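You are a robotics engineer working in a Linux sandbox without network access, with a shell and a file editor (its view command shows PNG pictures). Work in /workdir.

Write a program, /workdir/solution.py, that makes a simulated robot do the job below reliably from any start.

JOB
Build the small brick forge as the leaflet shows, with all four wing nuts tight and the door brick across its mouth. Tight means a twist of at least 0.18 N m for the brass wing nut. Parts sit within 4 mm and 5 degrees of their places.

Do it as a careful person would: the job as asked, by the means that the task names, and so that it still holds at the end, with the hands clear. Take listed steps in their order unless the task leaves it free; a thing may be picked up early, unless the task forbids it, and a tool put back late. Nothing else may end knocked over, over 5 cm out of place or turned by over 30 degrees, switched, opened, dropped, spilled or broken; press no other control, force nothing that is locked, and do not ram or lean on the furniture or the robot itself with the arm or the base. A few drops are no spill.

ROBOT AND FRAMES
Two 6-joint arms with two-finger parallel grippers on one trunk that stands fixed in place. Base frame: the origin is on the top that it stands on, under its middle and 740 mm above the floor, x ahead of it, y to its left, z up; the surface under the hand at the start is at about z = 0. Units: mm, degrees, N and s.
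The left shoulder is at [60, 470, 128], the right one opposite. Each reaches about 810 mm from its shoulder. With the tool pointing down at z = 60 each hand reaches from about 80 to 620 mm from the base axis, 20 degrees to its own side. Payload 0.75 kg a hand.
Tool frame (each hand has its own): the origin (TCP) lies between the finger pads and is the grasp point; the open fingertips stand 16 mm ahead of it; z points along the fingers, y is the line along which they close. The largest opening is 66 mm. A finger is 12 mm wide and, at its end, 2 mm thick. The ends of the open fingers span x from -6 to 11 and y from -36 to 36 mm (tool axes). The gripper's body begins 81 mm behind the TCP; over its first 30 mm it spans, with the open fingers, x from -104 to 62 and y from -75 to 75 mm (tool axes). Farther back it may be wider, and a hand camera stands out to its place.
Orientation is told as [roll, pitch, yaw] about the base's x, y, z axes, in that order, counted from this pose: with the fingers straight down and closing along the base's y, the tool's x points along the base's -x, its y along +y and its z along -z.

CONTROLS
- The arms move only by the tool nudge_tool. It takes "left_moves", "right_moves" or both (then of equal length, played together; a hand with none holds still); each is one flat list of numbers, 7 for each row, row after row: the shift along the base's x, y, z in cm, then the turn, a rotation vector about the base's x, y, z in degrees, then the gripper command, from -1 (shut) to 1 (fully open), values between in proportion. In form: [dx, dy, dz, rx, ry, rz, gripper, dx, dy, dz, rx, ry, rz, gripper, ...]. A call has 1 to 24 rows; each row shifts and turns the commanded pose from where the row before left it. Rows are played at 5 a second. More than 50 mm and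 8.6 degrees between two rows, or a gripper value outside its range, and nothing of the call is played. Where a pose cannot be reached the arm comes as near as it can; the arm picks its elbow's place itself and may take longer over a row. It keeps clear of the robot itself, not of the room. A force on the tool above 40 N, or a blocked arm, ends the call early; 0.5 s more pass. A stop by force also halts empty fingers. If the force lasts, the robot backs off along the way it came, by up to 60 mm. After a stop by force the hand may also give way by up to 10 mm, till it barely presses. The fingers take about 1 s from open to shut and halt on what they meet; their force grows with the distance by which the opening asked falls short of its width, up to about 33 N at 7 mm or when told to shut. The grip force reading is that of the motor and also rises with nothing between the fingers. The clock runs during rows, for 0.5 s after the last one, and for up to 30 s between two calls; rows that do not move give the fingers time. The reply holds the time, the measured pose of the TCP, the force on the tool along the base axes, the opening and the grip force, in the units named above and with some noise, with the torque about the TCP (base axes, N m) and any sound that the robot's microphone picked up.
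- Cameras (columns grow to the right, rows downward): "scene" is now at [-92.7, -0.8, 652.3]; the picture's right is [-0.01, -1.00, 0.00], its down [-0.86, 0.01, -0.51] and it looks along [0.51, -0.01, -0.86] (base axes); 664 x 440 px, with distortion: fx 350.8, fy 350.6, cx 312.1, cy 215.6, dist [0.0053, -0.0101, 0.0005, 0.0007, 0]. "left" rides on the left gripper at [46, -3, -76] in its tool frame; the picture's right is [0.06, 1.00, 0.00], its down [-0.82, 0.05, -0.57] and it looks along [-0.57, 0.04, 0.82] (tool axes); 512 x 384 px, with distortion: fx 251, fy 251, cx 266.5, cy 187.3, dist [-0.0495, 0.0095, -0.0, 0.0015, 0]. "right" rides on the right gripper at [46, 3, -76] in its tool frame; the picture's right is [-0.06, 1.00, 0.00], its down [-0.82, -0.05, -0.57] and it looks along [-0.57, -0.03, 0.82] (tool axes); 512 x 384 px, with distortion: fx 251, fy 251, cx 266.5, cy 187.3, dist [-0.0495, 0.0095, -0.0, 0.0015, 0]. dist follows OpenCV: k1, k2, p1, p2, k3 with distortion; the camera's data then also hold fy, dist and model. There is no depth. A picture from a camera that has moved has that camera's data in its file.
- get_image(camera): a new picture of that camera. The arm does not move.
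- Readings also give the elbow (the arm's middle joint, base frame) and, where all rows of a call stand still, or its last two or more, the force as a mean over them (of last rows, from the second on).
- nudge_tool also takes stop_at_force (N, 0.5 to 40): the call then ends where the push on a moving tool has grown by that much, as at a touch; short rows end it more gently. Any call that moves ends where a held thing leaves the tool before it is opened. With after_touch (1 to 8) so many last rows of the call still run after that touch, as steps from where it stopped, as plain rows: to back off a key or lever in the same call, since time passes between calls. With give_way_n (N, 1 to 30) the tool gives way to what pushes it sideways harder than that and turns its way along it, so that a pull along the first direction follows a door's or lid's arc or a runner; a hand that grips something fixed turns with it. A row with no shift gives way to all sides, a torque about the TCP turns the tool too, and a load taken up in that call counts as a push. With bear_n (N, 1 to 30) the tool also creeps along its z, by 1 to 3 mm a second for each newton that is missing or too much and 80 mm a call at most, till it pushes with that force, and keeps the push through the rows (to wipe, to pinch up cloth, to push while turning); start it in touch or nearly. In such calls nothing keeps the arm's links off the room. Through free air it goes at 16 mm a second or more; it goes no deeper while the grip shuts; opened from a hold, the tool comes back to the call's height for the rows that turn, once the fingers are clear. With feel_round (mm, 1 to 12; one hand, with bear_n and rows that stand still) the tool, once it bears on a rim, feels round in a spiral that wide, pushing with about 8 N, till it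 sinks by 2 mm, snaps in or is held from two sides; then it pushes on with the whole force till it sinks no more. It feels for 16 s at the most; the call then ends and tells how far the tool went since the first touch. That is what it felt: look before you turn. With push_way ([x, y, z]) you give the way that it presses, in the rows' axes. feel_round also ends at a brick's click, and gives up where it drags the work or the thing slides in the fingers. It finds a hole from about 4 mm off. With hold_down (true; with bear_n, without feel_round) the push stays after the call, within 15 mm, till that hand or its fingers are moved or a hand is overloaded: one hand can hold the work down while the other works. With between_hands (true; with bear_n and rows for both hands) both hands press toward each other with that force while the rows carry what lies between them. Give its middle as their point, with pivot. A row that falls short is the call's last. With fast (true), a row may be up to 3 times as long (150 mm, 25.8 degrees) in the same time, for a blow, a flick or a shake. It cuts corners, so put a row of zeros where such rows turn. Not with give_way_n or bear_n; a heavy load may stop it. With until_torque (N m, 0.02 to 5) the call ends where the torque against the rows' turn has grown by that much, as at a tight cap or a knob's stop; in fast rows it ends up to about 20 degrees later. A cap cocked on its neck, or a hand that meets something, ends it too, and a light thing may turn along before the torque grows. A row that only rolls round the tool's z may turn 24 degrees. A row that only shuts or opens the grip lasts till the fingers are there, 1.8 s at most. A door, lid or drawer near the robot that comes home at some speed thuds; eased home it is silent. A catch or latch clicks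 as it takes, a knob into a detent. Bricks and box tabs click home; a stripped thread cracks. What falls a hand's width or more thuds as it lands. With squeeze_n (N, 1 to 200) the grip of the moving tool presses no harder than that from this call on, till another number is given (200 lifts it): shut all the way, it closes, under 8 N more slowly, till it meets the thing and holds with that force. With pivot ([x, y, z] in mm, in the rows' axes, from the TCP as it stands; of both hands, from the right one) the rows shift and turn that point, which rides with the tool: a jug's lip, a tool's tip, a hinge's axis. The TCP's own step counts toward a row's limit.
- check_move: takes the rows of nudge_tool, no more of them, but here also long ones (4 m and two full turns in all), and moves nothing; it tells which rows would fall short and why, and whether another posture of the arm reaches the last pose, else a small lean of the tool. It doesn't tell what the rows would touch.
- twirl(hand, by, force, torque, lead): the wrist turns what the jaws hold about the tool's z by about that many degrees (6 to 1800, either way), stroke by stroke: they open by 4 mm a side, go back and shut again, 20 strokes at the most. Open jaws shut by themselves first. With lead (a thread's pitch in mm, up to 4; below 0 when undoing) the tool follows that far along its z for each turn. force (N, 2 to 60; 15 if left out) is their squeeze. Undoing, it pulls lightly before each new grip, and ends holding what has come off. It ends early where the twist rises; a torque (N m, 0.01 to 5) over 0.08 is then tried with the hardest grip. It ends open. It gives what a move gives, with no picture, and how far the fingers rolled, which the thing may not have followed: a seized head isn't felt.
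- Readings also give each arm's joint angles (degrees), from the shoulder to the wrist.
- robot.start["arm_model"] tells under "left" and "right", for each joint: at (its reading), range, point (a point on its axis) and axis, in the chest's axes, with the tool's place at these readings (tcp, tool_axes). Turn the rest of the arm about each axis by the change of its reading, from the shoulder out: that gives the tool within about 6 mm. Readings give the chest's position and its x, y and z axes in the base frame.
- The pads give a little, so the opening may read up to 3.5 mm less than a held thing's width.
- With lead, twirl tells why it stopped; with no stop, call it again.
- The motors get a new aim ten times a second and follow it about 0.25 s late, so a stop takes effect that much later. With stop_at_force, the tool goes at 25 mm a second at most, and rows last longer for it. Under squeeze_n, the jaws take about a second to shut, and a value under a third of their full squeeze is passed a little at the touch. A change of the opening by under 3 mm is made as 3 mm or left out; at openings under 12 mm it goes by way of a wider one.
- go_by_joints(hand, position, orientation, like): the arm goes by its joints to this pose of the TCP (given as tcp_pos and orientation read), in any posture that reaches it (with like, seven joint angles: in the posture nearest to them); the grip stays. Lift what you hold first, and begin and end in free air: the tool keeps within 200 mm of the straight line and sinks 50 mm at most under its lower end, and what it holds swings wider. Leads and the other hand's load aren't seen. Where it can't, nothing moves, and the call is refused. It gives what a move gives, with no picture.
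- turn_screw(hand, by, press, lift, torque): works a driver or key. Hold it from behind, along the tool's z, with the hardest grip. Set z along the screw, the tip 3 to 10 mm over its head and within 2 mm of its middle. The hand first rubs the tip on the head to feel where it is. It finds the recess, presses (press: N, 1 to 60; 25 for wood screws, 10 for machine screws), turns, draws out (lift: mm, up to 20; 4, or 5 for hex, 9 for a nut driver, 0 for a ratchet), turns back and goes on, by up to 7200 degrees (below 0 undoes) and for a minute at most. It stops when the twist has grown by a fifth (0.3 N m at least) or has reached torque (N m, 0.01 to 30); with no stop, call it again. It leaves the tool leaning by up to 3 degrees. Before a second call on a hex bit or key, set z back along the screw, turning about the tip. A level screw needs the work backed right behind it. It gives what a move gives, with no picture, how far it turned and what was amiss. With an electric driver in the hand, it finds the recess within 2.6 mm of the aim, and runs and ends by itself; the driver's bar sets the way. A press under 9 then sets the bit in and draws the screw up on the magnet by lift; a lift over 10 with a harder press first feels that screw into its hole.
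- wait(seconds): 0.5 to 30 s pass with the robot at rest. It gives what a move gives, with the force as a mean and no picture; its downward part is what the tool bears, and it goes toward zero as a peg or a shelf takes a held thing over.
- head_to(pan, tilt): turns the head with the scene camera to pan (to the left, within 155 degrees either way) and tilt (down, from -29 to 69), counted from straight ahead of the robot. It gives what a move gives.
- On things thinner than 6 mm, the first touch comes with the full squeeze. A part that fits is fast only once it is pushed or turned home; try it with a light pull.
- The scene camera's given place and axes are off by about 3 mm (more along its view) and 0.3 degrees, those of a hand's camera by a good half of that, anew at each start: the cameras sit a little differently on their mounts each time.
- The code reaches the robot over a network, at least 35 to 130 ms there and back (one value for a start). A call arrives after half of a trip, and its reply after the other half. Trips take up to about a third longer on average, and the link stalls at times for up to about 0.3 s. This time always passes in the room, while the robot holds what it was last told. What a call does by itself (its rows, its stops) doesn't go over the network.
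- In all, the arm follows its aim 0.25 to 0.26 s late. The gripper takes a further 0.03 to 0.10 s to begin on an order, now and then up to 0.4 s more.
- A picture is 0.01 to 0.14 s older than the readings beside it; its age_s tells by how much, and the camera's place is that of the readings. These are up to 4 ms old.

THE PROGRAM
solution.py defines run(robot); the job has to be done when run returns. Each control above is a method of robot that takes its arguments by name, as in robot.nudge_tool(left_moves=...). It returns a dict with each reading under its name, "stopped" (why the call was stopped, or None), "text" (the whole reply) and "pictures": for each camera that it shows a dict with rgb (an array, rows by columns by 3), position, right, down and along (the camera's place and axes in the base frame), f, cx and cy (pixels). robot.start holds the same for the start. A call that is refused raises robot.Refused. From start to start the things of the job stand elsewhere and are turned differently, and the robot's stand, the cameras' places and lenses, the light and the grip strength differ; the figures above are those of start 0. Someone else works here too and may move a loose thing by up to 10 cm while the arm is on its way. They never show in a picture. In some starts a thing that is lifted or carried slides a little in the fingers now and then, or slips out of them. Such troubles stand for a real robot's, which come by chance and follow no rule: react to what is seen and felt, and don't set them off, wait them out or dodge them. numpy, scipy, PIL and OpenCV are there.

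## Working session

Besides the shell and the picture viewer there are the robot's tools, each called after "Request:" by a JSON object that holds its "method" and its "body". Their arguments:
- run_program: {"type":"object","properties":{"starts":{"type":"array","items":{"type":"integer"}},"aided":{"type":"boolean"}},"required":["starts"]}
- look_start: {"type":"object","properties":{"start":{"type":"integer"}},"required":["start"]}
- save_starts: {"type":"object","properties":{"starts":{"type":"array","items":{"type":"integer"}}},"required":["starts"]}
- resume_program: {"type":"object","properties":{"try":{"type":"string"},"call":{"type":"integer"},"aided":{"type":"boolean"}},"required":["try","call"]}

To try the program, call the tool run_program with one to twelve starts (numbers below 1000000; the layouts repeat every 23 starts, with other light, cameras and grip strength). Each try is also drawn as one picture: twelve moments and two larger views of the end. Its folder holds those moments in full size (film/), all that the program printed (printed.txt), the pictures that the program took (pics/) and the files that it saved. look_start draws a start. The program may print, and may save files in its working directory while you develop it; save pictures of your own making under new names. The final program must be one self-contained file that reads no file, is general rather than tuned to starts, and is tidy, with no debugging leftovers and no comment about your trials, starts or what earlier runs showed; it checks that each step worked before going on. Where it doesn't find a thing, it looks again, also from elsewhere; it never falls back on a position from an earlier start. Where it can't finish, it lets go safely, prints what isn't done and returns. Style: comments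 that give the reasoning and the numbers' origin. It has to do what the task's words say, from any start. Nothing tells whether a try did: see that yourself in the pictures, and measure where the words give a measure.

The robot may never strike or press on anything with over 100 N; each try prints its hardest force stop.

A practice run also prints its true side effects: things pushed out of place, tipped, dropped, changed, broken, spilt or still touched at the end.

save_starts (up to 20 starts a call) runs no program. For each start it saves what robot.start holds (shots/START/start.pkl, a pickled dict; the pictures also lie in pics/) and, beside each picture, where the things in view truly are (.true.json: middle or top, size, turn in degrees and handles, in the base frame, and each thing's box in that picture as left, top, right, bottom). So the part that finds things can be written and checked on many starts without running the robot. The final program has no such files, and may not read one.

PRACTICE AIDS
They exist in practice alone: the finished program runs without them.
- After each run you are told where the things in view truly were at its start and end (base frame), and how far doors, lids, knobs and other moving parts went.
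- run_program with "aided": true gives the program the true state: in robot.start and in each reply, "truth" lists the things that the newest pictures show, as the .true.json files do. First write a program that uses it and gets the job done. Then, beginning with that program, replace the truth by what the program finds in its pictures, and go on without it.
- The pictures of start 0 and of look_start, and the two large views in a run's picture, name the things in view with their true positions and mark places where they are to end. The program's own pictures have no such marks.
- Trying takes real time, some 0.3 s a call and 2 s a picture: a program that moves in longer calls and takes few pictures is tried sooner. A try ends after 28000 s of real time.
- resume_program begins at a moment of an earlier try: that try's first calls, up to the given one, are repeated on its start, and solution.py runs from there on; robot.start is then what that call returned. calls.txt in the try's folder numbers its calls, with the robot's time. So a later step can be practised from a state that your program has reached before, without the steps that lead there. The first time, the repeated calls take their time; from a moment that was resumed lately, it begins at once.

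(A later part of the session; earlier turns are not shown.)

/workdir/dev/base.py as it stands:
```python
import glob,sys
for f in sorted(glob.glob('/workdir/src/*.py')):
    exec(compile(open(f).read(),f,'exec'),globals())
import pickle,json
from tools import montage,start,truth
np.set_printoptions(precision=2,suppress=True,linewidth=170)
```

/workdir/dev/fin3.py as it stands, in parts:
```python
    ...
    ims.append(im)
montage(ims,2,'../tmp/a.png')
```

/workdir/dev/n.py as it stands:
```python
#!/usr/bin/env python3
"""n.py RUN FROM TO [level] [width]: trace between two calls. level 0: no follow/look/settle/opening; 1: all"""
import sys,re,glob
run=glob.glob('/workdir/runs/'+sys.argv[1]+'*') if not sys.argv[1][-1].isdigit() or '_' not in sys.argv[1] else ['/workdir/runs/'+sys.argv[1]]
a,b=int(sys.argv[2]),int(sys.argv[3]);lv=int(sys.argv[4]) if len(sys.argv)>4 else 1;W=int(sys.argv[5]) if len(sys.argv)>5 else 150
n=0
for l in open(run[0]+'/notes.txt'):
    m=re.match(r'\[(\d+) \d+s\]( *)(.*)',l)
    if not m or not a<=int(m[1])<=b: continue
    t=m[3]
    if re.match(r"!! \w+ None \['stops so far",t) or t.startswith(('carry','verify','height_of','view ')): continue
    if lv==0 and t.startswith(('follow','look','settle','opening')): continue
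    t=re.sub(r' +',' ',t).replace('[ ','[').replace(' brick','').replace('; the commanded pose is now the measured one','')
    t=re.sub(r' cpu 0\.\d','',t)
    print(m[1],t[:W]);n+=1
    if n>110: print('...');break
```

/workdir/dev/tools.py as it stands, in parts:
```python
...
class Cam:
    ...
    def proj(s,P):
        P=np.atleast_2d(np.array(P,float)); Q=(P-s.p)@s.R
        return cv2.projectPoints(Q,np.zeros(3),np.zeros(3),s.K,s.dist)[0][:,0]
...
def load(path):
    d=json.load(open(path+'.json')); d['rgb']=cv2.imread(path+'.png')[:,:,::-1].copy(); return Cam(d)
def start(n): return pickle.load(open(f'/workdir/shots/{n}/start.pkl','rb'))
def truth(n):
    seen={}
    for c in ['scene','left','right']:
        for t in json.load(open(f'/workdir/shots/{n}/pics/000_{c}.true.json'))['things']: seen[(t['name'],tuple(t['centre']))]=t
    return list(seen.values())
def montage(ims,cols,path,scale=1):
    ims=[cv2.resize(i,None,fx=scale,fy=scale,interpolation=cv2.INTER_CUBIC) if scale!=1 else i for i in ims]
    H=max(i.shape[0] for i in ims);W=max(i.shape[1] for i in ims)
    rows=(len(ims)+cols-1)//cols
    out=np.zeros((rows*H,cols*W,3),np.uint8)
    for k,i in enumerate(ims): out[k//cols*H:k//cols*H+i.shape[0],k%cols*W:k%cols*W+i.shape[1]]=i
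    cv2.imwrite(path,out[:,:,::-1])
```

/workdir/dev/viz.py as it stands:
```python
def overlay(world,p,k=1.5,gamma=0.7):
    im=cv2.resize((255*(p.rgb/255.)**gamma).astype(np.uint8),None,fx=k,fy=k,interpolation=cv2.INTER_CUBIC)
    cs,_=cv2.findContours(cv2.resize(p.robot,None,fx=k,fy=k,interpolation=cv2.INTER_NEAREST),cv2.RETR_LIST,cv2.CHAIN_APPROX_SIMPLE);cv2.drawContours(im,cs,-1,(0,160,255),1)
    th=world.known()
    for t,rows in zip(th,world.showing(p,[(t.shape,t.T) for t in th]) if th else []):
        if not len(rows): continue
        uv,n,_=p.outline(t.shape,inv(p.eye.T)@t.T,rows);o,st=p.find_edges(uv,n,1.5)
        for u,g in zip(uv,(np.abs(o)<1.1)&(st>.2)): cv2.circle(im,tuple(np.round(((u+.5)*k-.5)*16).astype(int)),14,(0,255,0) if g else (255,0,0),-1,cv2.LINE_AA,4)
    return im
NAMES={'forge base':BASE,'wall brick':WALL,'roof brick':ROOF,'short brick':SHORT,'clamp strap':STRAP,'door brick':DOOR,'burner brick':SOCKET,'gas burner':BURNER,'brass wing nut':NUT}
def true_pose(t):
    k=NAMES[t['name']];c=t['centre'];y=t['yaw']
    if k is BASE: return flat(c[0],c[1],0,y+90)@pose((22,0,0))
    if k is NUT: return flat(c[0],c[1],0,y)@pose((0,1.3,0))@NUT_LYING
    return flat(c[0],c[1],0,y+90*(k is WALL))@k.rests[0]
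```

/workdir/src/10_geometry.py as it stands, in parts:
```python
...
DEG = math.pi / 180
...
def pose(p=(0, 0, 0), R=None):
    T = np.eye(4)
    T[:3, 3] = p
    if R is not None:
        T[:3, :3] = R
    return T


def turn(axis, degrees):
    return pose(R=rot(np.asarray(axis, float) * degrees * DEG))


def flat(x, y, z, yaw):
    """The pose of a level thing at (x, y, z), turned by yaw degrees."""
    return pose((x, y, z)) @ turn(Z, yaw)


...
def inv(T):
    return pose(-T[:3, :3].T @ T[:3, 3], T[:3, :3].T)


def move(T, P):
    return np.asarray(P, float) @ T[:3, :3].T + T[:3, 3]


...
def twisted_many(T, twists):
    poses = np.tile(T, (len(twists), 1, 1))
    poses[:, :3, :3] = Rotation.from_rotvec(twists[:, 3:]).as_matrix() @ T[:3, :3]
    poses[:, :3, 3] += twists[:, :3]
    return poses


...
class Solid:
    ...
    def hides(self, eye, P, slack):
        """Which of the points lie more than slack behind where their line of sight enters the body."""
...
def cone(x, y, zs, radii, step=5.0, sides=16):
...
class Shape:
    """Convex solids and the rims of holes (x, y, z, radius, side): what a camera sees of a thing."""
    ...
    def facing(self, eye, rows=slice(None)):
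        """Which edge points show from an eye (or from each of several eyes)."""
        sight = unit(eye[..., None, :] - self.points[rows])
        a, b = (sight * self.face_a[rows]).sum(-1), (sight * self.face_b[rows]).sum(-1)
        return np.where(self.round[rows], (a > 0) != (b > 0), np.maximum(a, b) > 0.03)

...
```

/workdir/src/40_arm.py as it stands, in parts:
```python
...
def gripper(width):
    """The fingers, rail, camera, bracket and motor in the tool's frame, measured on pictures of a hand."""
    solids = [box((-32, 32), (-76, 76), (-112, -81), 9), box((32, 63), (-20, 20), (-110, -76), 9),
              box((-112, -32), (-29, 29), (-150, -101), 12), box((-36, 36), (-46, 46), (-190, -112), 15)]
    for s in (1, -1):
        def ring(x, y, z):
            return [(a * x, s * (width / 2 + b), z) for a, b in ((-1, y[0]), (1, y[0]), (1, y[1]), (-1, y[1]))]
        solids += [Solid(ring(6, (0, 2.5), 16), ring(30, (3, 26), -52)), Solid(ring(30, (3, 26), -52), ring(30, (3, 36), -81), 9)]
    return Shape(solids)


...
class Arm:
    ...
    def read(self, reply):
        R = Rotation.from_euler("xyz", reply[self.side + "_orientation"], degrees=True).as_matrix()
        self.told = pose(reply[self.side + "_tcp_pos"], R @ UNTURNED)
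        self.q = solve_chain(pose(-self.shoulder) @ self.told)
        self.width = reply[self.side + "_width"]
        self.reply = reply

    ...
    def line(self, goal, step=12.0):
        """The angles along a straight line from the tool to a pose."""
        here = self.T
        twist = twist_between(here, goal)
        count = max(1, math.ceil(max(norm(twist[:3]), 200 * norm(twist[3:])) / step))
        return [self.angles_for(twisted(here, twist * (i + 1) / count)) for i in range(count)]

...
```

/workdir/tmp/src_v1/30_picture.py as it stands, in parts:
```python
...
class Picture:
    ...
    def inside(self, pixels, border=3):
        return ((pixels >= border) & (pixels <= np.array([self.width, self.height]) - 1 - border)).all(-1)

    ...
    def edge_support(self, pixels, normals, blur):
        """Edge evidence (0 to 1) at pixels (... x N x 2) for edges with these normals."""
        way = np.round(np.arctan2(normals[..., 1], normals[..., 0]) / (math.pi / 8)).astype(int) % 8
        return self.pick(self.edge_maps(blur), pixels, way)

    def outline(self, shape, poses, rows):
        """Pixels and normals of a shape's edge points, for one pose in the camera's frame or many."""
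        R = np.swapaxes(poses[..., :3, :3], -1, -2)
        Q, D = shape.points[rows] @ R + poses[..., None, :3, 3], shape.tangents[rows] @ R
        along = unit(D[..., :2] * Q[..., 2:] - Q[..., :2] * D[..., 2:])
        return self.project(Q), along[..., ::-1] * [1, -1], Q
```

View /workdir/tmp/a.png

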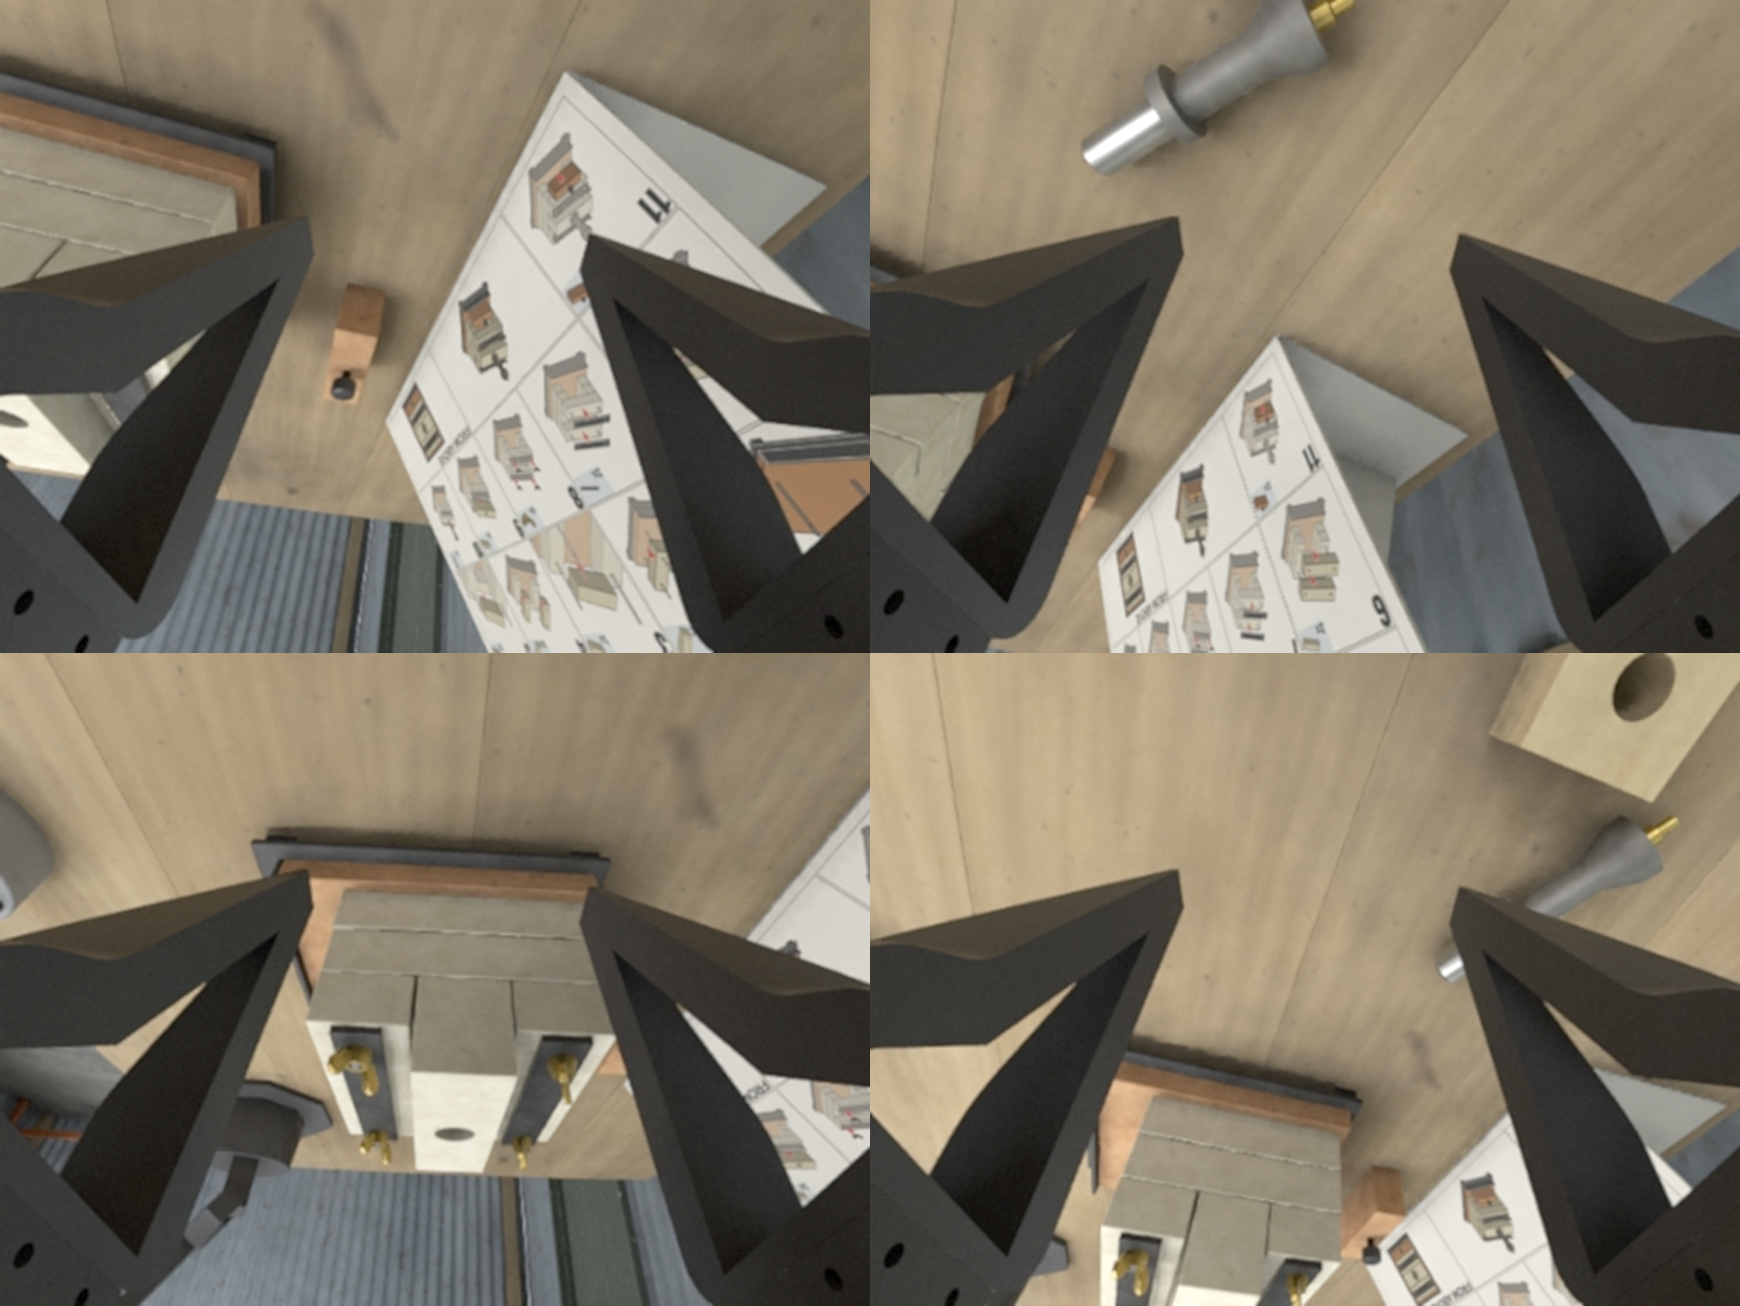

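```bash
cd /workdir/dev; cat > t_burner.py <<'E'
from base import *
from tools import Cam
exec(open('viz.py').read())
from scipy.optimize import least_squares
def pic(n):
    d=json.load(open(f'../runs/026_start1/pics/{n}.json'));d['rgb']=cv2.imread(f'../runs/026_start1/pics/{n}.png')[:,:,::-1].copy();return Picture(d)
def shape(v):
    c0,c1,b0,b1,top,hx,rc,rb,rh,rn,rt=v
    return Shape([cone(0,0,(c1,b0),(rt,rt),3,32),cone(0,0,(0,c0),(10.5,10.5),3,32),cone(0,0,(c0,c1),(rc,rc),3,32),cone(0,0,(b0,b1),(rt,rb),3,32),cone(0,0,(b1,top),(rb,rb),3,32),cone(0,0,(top,hx),(rh,rh),3,32),cone(0,0,(hx,147),(rn,rn),3,32)])
v=np.array([51,59,98,116,124,135,18,19,5.7,3.3,10.5])
def vis(sh,T):
    eye=inv(T)[:3,3];rows=np.flatnonzero(sh.facing(eye));hid=np.zeros(len(rows),bool)
    for s in sh.solids: hid|=s.hides(eye,sh.points[rows],0.7)
    return rows[~hid]
ims=[]
def draw(p,sh,T,k=5):
    rows=vis(sh,T);uv,n,Q=p.outline(sh,T,rows);c=uv[p.inside(uv)].mean(0);x0,y0=max(0,int(c[0]-90)),max(0,int(c[1]-75))
    im=cv2.resize((255*(p.rgb[y0:y0+150,x0:x0+180]/255.)**.7).astype(np.uint8),None,fx=k,fy=k,interpolation=cv2.INTER_CUBIC)
    for u in uv: cv2.circle(im,tuple(np.round(((u-[x0,y0]+.5)*k-.5)*16).astype(int)),18,(255,0,0),-1,cv2.LINE_AA,4)
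    return im
rng=np.random.default_rng(0)
for n,T in (('1084_left',flat(462,213,0,152+90)@pose((0,73,17.3))@turn(X,89.2)),('1053_left',flat(421,131,0,0))):
    p=pic(n);sh=shape(v);best=None
    for T0 in [T]+([flat(462,213,0,a)@pose((0,73,17.3))@turn(X,89.2) for a in (152,152-90,152+180)] if '84' in n else []):
        C=inv(p.told)@T0
        for mm,dg,bl in ((10,3,10),(4,2,6),(2,1,3),(1,.5,1.5),(.4,.3,1.5)):
            rows=vis(sh,C)[::3];mid=move(C,sh.middle)
            Ps=twisted_many(pose(mid),rng.normal(size=(3000,6))*[mm,mm,mm,dg*DEG,dg*DEG,dg*DEG])@pose(-mid)@C
            uv,nn,_=p.outline(sh,Ps,rows);s=p.edge_support(uv,nn,bl).mean(1);C=Ps[s.argmax()]
        if best is None or s.max()>best[0]: best=s.max(),C
    C=best[1];print(n,best[0],(p.told@C)[:3,2:].T);ims.append(draw(p,sh,C))
montage(ims,2,'../tmp/a.png')
ims=[]
for n in range(23):
    s=start(n);c=Cam(s['pictures']['scene']);t=[t for t in truth(n) if 'gas' in t['name']][0];u=c.proj(t['centre'])[0].astype(int)
    im=np.pad(c.rgb,((50,50),(50,50),(0,0)))[u[1]:u[1]+100,u[0]:u[0]+100];ims.append(im)
montage(ims,8,'../tmp/b.png',2)
E
python3 t_burner.py
```

```text
1084_left 0.36522812 [[  0.47   0.88  -0.09]
 [423.07 133.05  -0.28]]
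1053_left 0.53569466 [[  0.03   0.02   1.  ]
 [416.44 128.23  -4.76]]
```

View /workdir/tmp/a.png

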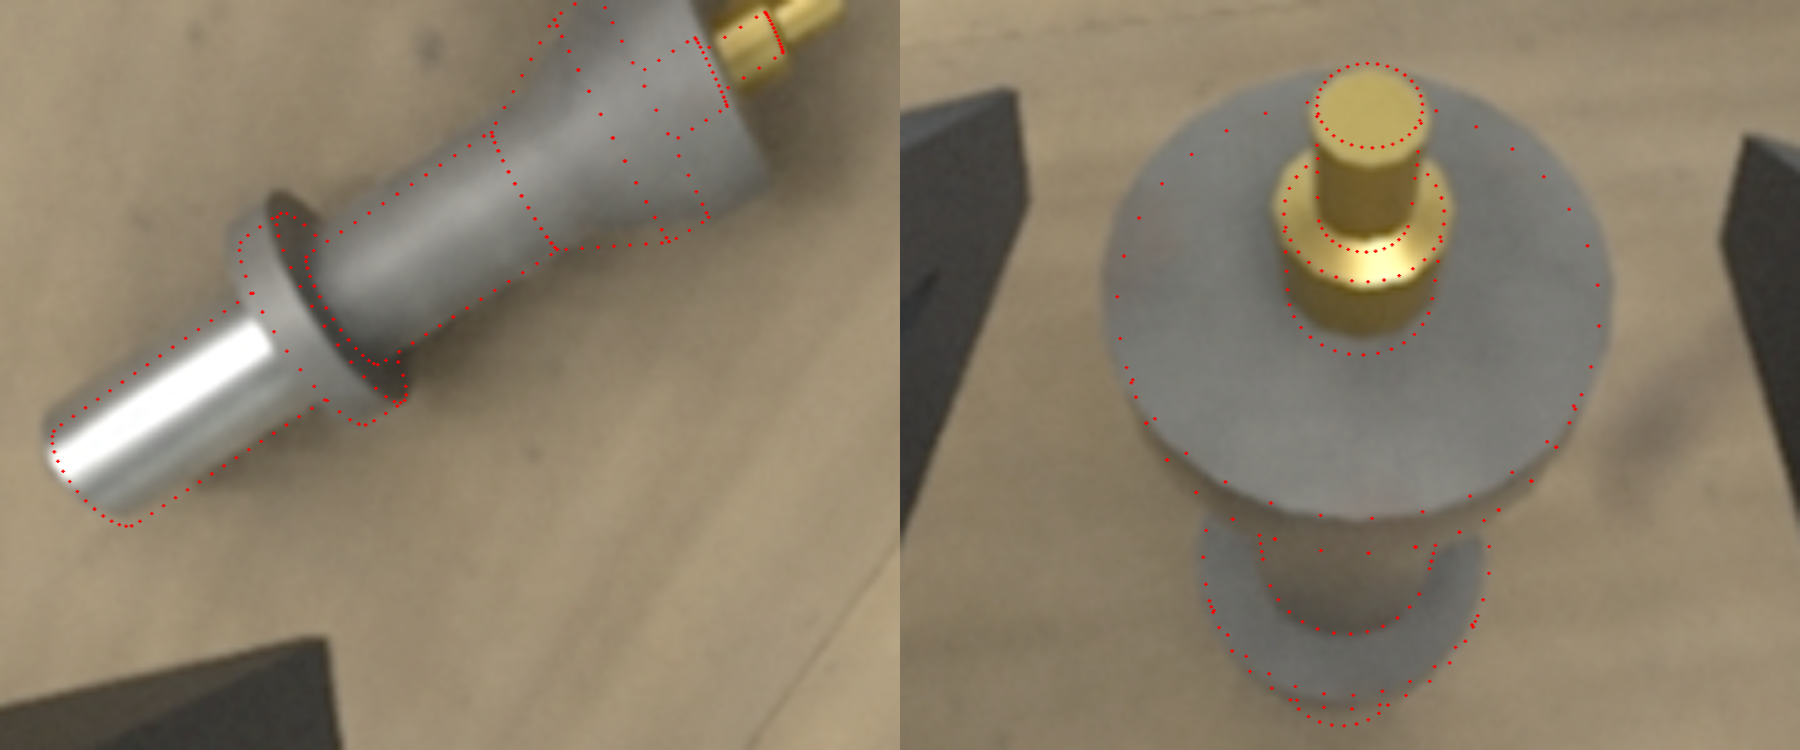

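View /workdir/tmp/b.png

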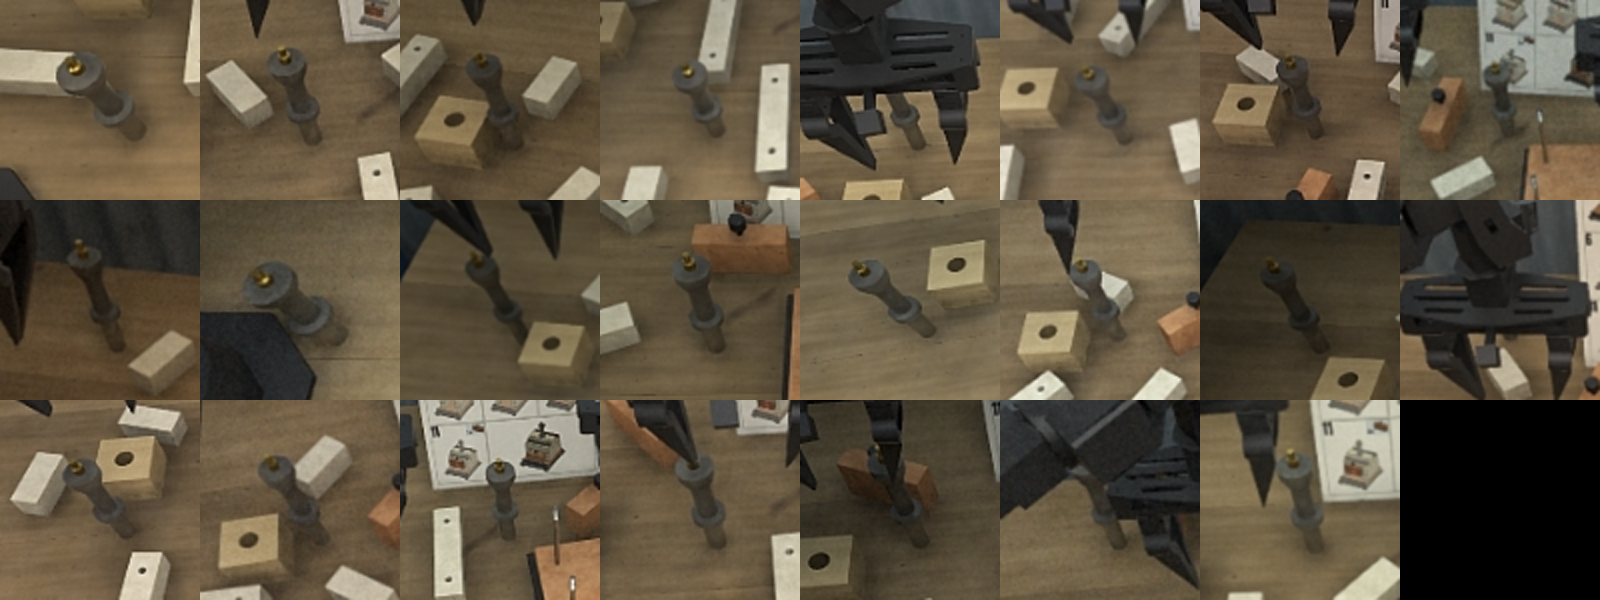

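```bash
cd /workdir/dev; cat > t_b2.py <<'E'
from tools import *
ims=[]
for n in ('1084_left','1090_left','1158_right','1155_left')[:2]+('1155_left',):
    c=load('../runs/026_start1/pics/'+n)
    a=np.radians(152-90);ax=np.array([np.cos(a),np.sin(a),0]);sd=np.array([-ax[1],ax[0],0])
    k=9;s,t=np.meshgrid(np.arange(-95,95,1/k),np.arange(-24,24,1/k))
    P=np.array([462,213,18.])+s[...,None]*ax+t[...,None]*sd
    uv=c.proj(P.reshape(-1,3)).reshape(*s.shape,2).astype(np.float32)
    im=cv2.remap((255*(c.rgb/255.)**.7).astype(np.uint8),uv[...,0],uv[...,1],cv2.INTER_CUBIC)
    for x in range(-90,91,10):
        cv2.line(im,((x+95)*k,0),((x+95)*k,im.shape[0]),(0,0,255),1);cv2.putText(im,str(x),((x+95)*k+2,14),0,.5,(255,255,255))
    for y in range(-20,21,10): cv2.line(im,(0,(y+24)*k),(im.shape[1],(y+24)*k),(0,0,255),1)
    d=c.p-[462,213,18];print(n,d@ax,d@sd,d[2]);ims.append(im)
montage(ims,1,'../tmp/a.png')
E
python3 t_b2.py
```

```text
1084_left 56.15379990666893 -4.006339481594904 223.2
1090_left -19.58924556145858 171.24844950636157 224.3
1155_left 58.13893030702058 -6.461794081786052 223.0
```

View /workdir/tmp/a.png

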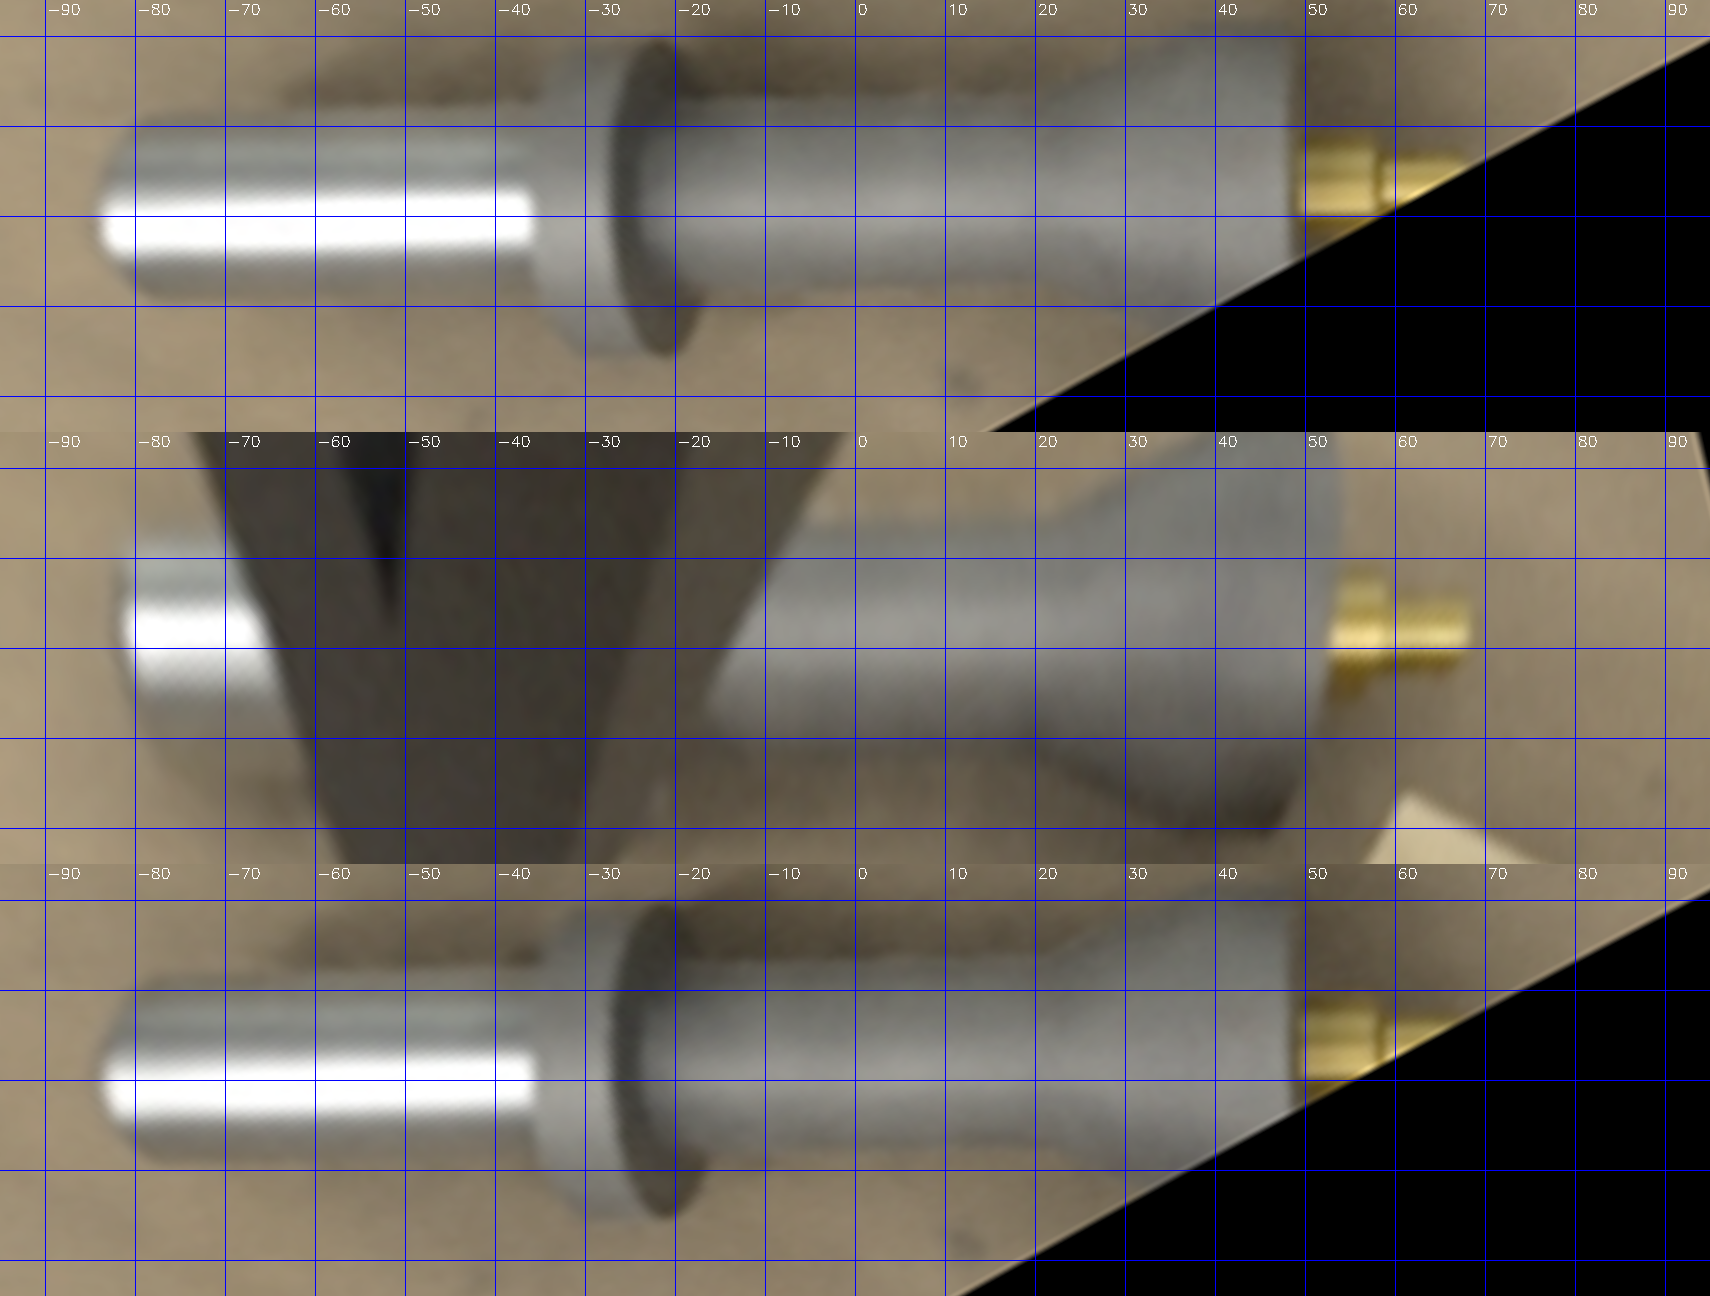

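```bash
cd /workdir; dev/n.py 026 733 790 1 165
```

```text
733 CHECKPOINT step 12 call 733
733 step 12
734 look scene base:0.98 burner:1.00 roof b:0.98 strap:0.98 roof b:0.97 strap:0.67 burner:0.80 wall b:0.86 wall b:0.89 wall b:0.70 wall b:0.75 door b:1.00 short :0.86 sh
734 inspect wing nut@[464.2 -537.8 0. ]/0
735 follow 3 42 lag [1.8 -1.7 3.4] at [445.6 -519.4 69.1] q3 114 F [0.6, 0.3, 3.8] w 65.9
736 look right corr [-0.2 0.1 -0.4] 0.1
736 found [('wing nut@[423.8 -529. 0. ]/-146', 0.92)]
737 look scene base:1.00 burner:1.00 roof b:0.97 strap:0.98 roof b:0.97 strap:0.68 burner:0.78 wall b:0.88 door b:1.00 wall b:0.92 wall b:0.74 wall b:0.63 short :0.64 sh
737 route [0.0,Stop(right <[423.8 -529. 18.5] y-56 t180> o52 d0),Goal(<[286.5 -32. 138.8] y165 t0> True),Stop(right <[286.5 -32. 157.3] y-105 t180> o41 d0)]
737 pick wing nut@[423.8 -529. 0. ]/-146 Stop(right <[423.8 -529. 18.5] y-56 t180> o52 d0)
738 follow 1 42 lag [-1.4 -1.4 -1.1] at [425.2 -527.6 69.6] q3 108 F [-6.6, 0.1, -0.5] w 52.2
739 look right corr [0.1 -0. 0.1] 0.0 burner:0.79 wing n:0.93
740 follow 3 14 lag [0.2 -0.1 0.2] at [423.3 -528.9 40.3] q3 111 F [1.1, 0.0, 4.0] w 52.2
741 look right corr [-0. -0.2 -0.2] 0.0 burner:0.70 wing n:0.86
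742 follow 1 14 lag [0.9 0.5 0.2] at [422.8 -529.4 28.3] q3 112 F [0.3, -1.0, 4.1] w 52.2
742 settle [0.9 0.5 0.2 0.1 -0.1 -0.1] -> [0.89 0.49 0.21 0.07 -0.14 -0.1 ] 0 calls
743 follow 1 10 contact lag [-0.7 -1. 0. ] at [424.4 -528. 20.5] q3 113 F [1.3, -0.5, 3.2] w 52.2
744 settle [-0.8 -0.9 -2. 0.1 0.4 -0.1] -> [-0.06 -0.57 0.78 0.36 0.73 -0.03] 1 calls
745 opening (0,) 30.0 32.8
746 follow 3 14 lag [-0.8 -0.2 -1.2] at [423.5 -530.3 49. ] q3 111 F [0.7, -0.2, -4.8] w 30.0
747 look right corr [-0. -0.2 -0.1] 0.0 burner:1.00 wing n*:0.88(2.1,2.3)
747 place Goal(<[286.5 -32. 138.8] y165 t0> True) Stop(right <[286.5 -32. 157.3] y-105 t180> o41 d0)
749 follow 5 30 lag [0.7 -1.9 1.9] at [285.9 -30. 174. ] q3 52 F [7.9, 15.9, 3.3] w 30.0
750 look right corr [-0.1 0.8 1.1] 0.2 base:0.75 roof b:0.62 strap:0.60 short :0.87 strap:0.97 roof b:1.00 wall b:0.61 short :1.00 wing n*:0.81(1.3,1.3)
750 start_thread right . 9.161630105625932
751 follow 1 12 lag [1. 0.3 -1.4] at [285.6 -32. 167.2] q3 57 F [7.6, 14.8, 2.7] w 30.0
752 look right corr [-0.2 -0.1 0.1] 0.0 base:0.80 roof b:0.57 strap:0.58 short :0.86 strap:1.00 roof b:1.00 wall b:0.72 short :0.94 wall b:0.92 wing n*:0.86
753 settle [1.3 0.5 -1.6 0.4 -0.2 -0.2] -> [0.39 0.14 0.23 0.13 0.02 0.12] 1 calls
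754 follow 1 6 contact lag [-0. 0.1 -2.3] at [286.4 -31.5 161. ] q3 58 F [-5.0, -11.9, 4.0] w 29.6
755 follow 6 20 contact lag [0.2 -0.1 -1.2] at [286.8 -31.7 160.3] q3 58 F [0.9, 3.4, -0.4] w 29.6
756 follow 1 6 contact lag [-0.2 -0.5 7.1] at [286.8 -31.6 160.3] q3 58 F [1.0, 3.5, -11.9] w 29.2
758 follow 3 14 lag [-1.2 -0.7 3.5] at [288.6 -31. 183.9] q3 51 F [-6.5, -11.1, -4.2] w 42.5
758 screw_down wing nut@[286.5 -32. 147. ]/121
759 follow 1 14 lag [-1.3 0.8 -0. ] at [287.8 -32.8 194. ] q3 53 F [7.9, 14.0, 4.8] w 42.5
760 look right corr [-0.1 -0.1 -0.2] 0.1 strap:0.82 roof b:0.92 burner:0.61 roof b:0.76 base:0.89 strap:0.68 wing n:0.77 short :1.00 wall b:0.95 wing n:0.85 wall b:0.70 
760 height 7.94 wing nut@[286.3 -32.1 146.8]/121 [([314.0, -90.0, 74.0], -90.0), ([386.0, -149.0, 148.0], -76.0)]
760 run_down right wing nut@[286.3 -32.1 146.8]/121 [[-0.43 -0.9 0. ]
763 roll -56 -> 89.6 tips [-50.5 58.7 146.9] [-49.8 57.8 147.7] lean 0.4 q3 59 tw 0.03 w 17.4 16.3
767 roll -129 -> 89.6 tips [-49.8 59.8 151.1] [-48.8 58.2 150.3] lean 0.2 q3 59 tw 0.04 w 17.0 17.4
771 roll -129 -> 89.6 tips [-51.7 60. 150.5] [-50.1 57.9 149.4] lean 0.2 q3 59 tw 0.09 w 17.4 16.3
775 roll -129 -> 89.3 tips [-52.1 60.3 150.4] [-49.2 58.2 149. ] lean 0.2 q3 60 tw 0.05 w 17.0 17.4
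779 roll -129 -> 89.3 tips [-52.9 60.6 150.1] [-49.8 58.2 149.1] lean 0.2 q3 60 tw 0.03 w 17.4 15.5
783 roll -130 -> 89.8 tips [-53. 60.4 151. ] [-49.7 58. 148.2] lean 0.3 q3 60 tw 0.08 w 16.6 17.0
787 roll -129 -> 89.3 tips [-53.9 60.2 148.6] [-49.5 58.2 147.1] lean 0.4 q3 60 tw 0.05 w 17.0 17.4
789 follow 1 14 lag [1. 0.4 -0. ] at [285.4 -32.5 189.7] q3 55 F [-6.0, -10.6, -4.5] w 42.2
790 look right corr [0.1 -0.2 -0.2] 0.0 base:0.88 roof b:0.82 strap:0.77 roof b:0.66 strap:0.85 wing n:0.90 burner:0.76 wall b:0.91 wall b:0.52 wall b:0.75 burner:1.00 w
790 height 3.98 wing nut@[286.3 -32. 142.8]/13 [([314.0, -90.0, 74.0], -90.0), ([386.0, -149.0, 148.0], -76.0)]
790 run_down right wing nut@[286.3 -32. 142.8]/13 [[-0.43 -0.9 0. ]
```

```bash
cd /workdir; dev/n.py 026 832 915 1 150 | grep -v "^[0-9]* roll" | head -90
```

```text
832 CHECKPOINT step 13 call 832
832 step 13
833 look scene base:1.00 burner:1.00 roof b:0.95 strap:0.98 burner:0.75 wall b:0.93 wall b:0.73 wall b:0.77 roof b:1.00 wall b:0.80 strap:0.56
833 inspect wing nut@[413.3 -643.6 0. ]/0
835 follow 4 42 lag [1.8 -0.1 -0.5] at [400.1 -622.7 73. ] q3 118 F [0.2, -0.6, 3.6] w 65.9
836 look right corr [0.3 -0.3 -0.5] 0.1
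836 found [('wing nut@[421.1 -642.1 8.2]/-80', 0.82)] cpu 1.1
837 look scene base:1.00 burner:1.00 roof b:0.96 roof b:0.99 strap:0.99 strap:0.69 burner:0.80 wall b:0.86 door b:1.00 wall b:0.89 wall b:0.70 wall b:0.68
837 route [3.4148864714239817,Stop(right <[403.2 -645.3 16.6] y10 t142> o52 d0),Goal(<[469.2 -414.7 3.2] y-179 t20> False),Stop(right <[469.4 -423.7 21.1]
837 pick wing nut@[421.1 -642.1 8.2]/-80 Stop(right <[403.2 -645.3 16.6] y10 t142> o52 d0)
838 follow 1 42 lag [-0.5 1.8 0.3] at [403.7 -647.1 66.3] q3 129 F [5.5, -4.3, -1.9] w 52.2
839 look right corr [-0. -0.2 -0.1] 0.0 wing n:0.82(1.1,0.2)
840 follow 3 14 lag [0.4 0.9 -0.3] at [402.8 -645. 38.9] q3 131 F [0.8, -1.5, 3.9] w 52.2
841 look right corr [0. 0. -0.1] 0.0 wing n:0.70
842 follow 2 14 lag [-0.5 -1. 0.7] at [403.8 -643.2 25.9] q3 132 F [0.1, -1.5, 3.6] w 52.2
842 settle [-0.5 -1. 0.7 -0.1 -0.1 -0. ] -> [-0.5 -0.97 0.68 -0.08 -0.09 -0. ] 0 calls
843 follow 1 10 contact lag [-0. 0.5 0.2] at [403.3 -644.7 18.4] q3 132 F [0.7, -1.0, 3.0] w 52.2
845 settle [-0. 0.5 -1.8 -0.1 0. -0.2] -> [0.78 -0.29 0.59 0.17 -0.7 -0.18] 2 calls
846 opening (0,) 31.8 32.6
847 follow 3 14 lag [-1. 0.8 -1. ] at [403.6 -644.7 47.4] q3 130 F [0.7, 0.1, -6.3] w 31.8
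848 look right corr [0. 0. 0.] 0.0 wing n*:0.84
848 place Goal(<[469.2 -414.7 3.2] y-179 t20> False) Stop(right <[469.4 -423.7 21.1] y-89 t126> o41 d0)
850 follow 2 30 lag [0.2 -0.7 0.2] at [469.2 -422.5 41.7] q3 100 F [0.9, -0.2, 3.4] w 31.8
851 follow 2 9 lag [-0.7 1.2 0.6] at [470.2 -424.3 23.4] q3 99 F [-7.1, 1.8, 3.3] w 31.8
852 follow 1 9.0 contact lag [-0.4 -0. -0.6] at [470. -424.1 21.6] q3 100 F [-1.7, -0.1, 3.7] w 31.8
853 opening (41.4,) 41.8 0.0
854 follow 4 14 lag [1.5 -0.8 -1.1] at [468.4 -423.3 67.6] q3 99 F [0.5, 0.8, -4.8] w 41.8
855 look scene base:1.00 burner:1.00 roof b:0.95 roof b:0.99 strap:0.99 strap:0.69 burner:0.76 wall b:0.83 door b:1.00 wall b:0.86 wall b:0.74 wall b:0.74
855 inspect wing nut@[469.2 -414.7 3.2]/-179
856 follow 2 42 lag [0.1 -0.4 0.8] at [449.1 -427. 71.6] q3 114 F [7.6, -0.1, -1.5] w 65.9
857 look right corr [0. 0.1 0.1] 0.0
857 found [('wing nut@[470.4 -416.8 0. ]/0', 0.92)] cpu 1.1
858 look scene base:1.00 burner:1.00 roof b:0.96 roof b:0.97 strap:0.99 strap:0.69 burner:0.78 wall b:0.88 door b:0.97 wall b:0.92 wall b:0.78 wall b:0.68
858 route [0.0,Stop(right <[470.4 -416.8 18.5] y90 t180> o52 d0),Goal(<[287. -150. 138.9] y165 t0> True),Stop(right <[287. -150. 157.4] y-105 t180> o41 d0
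858 pick wing nut@[470.4 -416.8 0. ]/0 Stop(right <[470.4 -416.8 18.5] y90 t180> o52 d0)
859 follow 1 42 lag [-0.2 1.2 -1.6] at [470.6 -418. 70.1] q3 97 F [-7.0, -1.1, 0.0] w 52.9
860 look right corr [0.1 0.1 -0.1] 0.0 wing n:0.92(0.5,0.5)
861 follow 3 14 lag [-0.2 -1.2 -0.6] at [470.2 -415.8 41.1] q3 99 F [1.0, 1.0, 2.9] w 52.9
862 look right corr [-0. -0. -0.2] 0.0 wing n:0.83
863 follow 2 14 lag [0.5 0. 0.6] at [469.6 -417. 28. ] q3 100 F [0.4, -0.2, 2.8] w 52.9
863 settle [0.5 0. 0.6 -0. -0. 0.2] -> [0.5 0.04 0.55 -0.02 -0. 0.24] 0 calls
864 follow 1 10 contact lag [-0.7 0.2 -1.3] at [470.8 -417.2 21.8] q3 101 F [1.1, 0.0, 3.0] w 52.9
866 settle [-0.7 0.2 -3.3 0. 0. -0. ] -> [0.32 -0.22 -0.67 -0.1 0.2 0.37] 2 calls
867 opening (0,) 30.0 32.8
868 follow 3 14 lag [-0.3 -0.1 0.8] at [469.8 -417.4 46.9] q3 100 F [0.9, 0.6, -5.8] w 30.0
869 look right corr [-0. -0. 0.1] 0.0 wing n*:0.91(3.7,3.1)
869 place Goal(<[287. -150. 138.9] y165 t0> True) Stop(right <[287. -150. 157.4] y-105 t180> o41 d0)
871 follow 4 30 lag [-0.3 1.1 0.2] at [287.5 -150.4 175.3] q3 87 F [1.1, 0.2, 2.9] w 30.0
872 look right corr [-0.4 0.1 0.5] 0.1 base:0.76 burner:0.79 door b:0.93 wall b:0.60 roof b:0.80 wall b:0.85 roof b:0.84 strap:0.94 wing n:0.79 wall b:0.7
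872 start_thread right . 9.137191833264268
873 follow 1 12 lag [1. -0. -1.2] at [286.1 -149.2 166.7] q3 89 F [5.9, 8.7, 1.7] w 30.0
874 look right corr [0.2 -0.3 0.1] 0.0 base:0.71 burner:0.80 wall b:0.84 door b:0.88 roof b:0.82 wall b:0.83 roof b:0.93 strap:0.91 wing n:0.85 wall b:0.7
882 settle [0.8 0.6 -1.8 1. -0.1 0. ] -> [0.8 -0.05 -1.74 0.32 -0.29 -0.15] 8 calls
883 follow 1 6 contact lag [-0.4 0.9 -3.3] at [287.2 -149.3 161.3] q3 90 F [-5.0, -6.6, 5.6] w 29.6
884 follow 6 20 contact lag [0.1 0.2 -2.2] at [287.9 -149.7 160.7] q3 92 F [5.3, 6.0, -1.8] w 29.6
885 follow 1 6 contact lag [-0.2 -0.6 7.1] at [287.8 -149.6 160.6] q3 92 F [4.9, 6.7, -16.7] w 29.6
887 follow 3 14 lag [1.1 -0.5 -1.4] at [286.3 -149.8 190.8] q3 88 F [-0.1, -0.1, -5.0] w 41.4
887 screw_down wing nut@[287. -150. 147.]/121
888 follow 1 14 lag [-0.5 0.7 2.3] at [287.5 -150.7 191.7] q3 87 F [-4.8, -5.8, -3.8] w 41.4
889 look right corr [0. 0.3 -0.1] 0.1 base:0.90 roof b:0.88 burner:1.00 strap:0.78 roof b:0.53 wing n:0.88 strap:0.88 wall b:0.56 wall b:0.67 wall b:0.42 
889 height 7.78 wing nut@[286.7 -150.2 146.6]/121 [([314.0, -90.0, 74.0], -90.0), ([386.0, -149.0, 148.0], -76.0), ([284.0, -149.0, 154.0], -60.0)]
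889 run_down right wing nut@[286.7 -150.2 146.6]/121 [[-0.55 -0.84 0. ]
```

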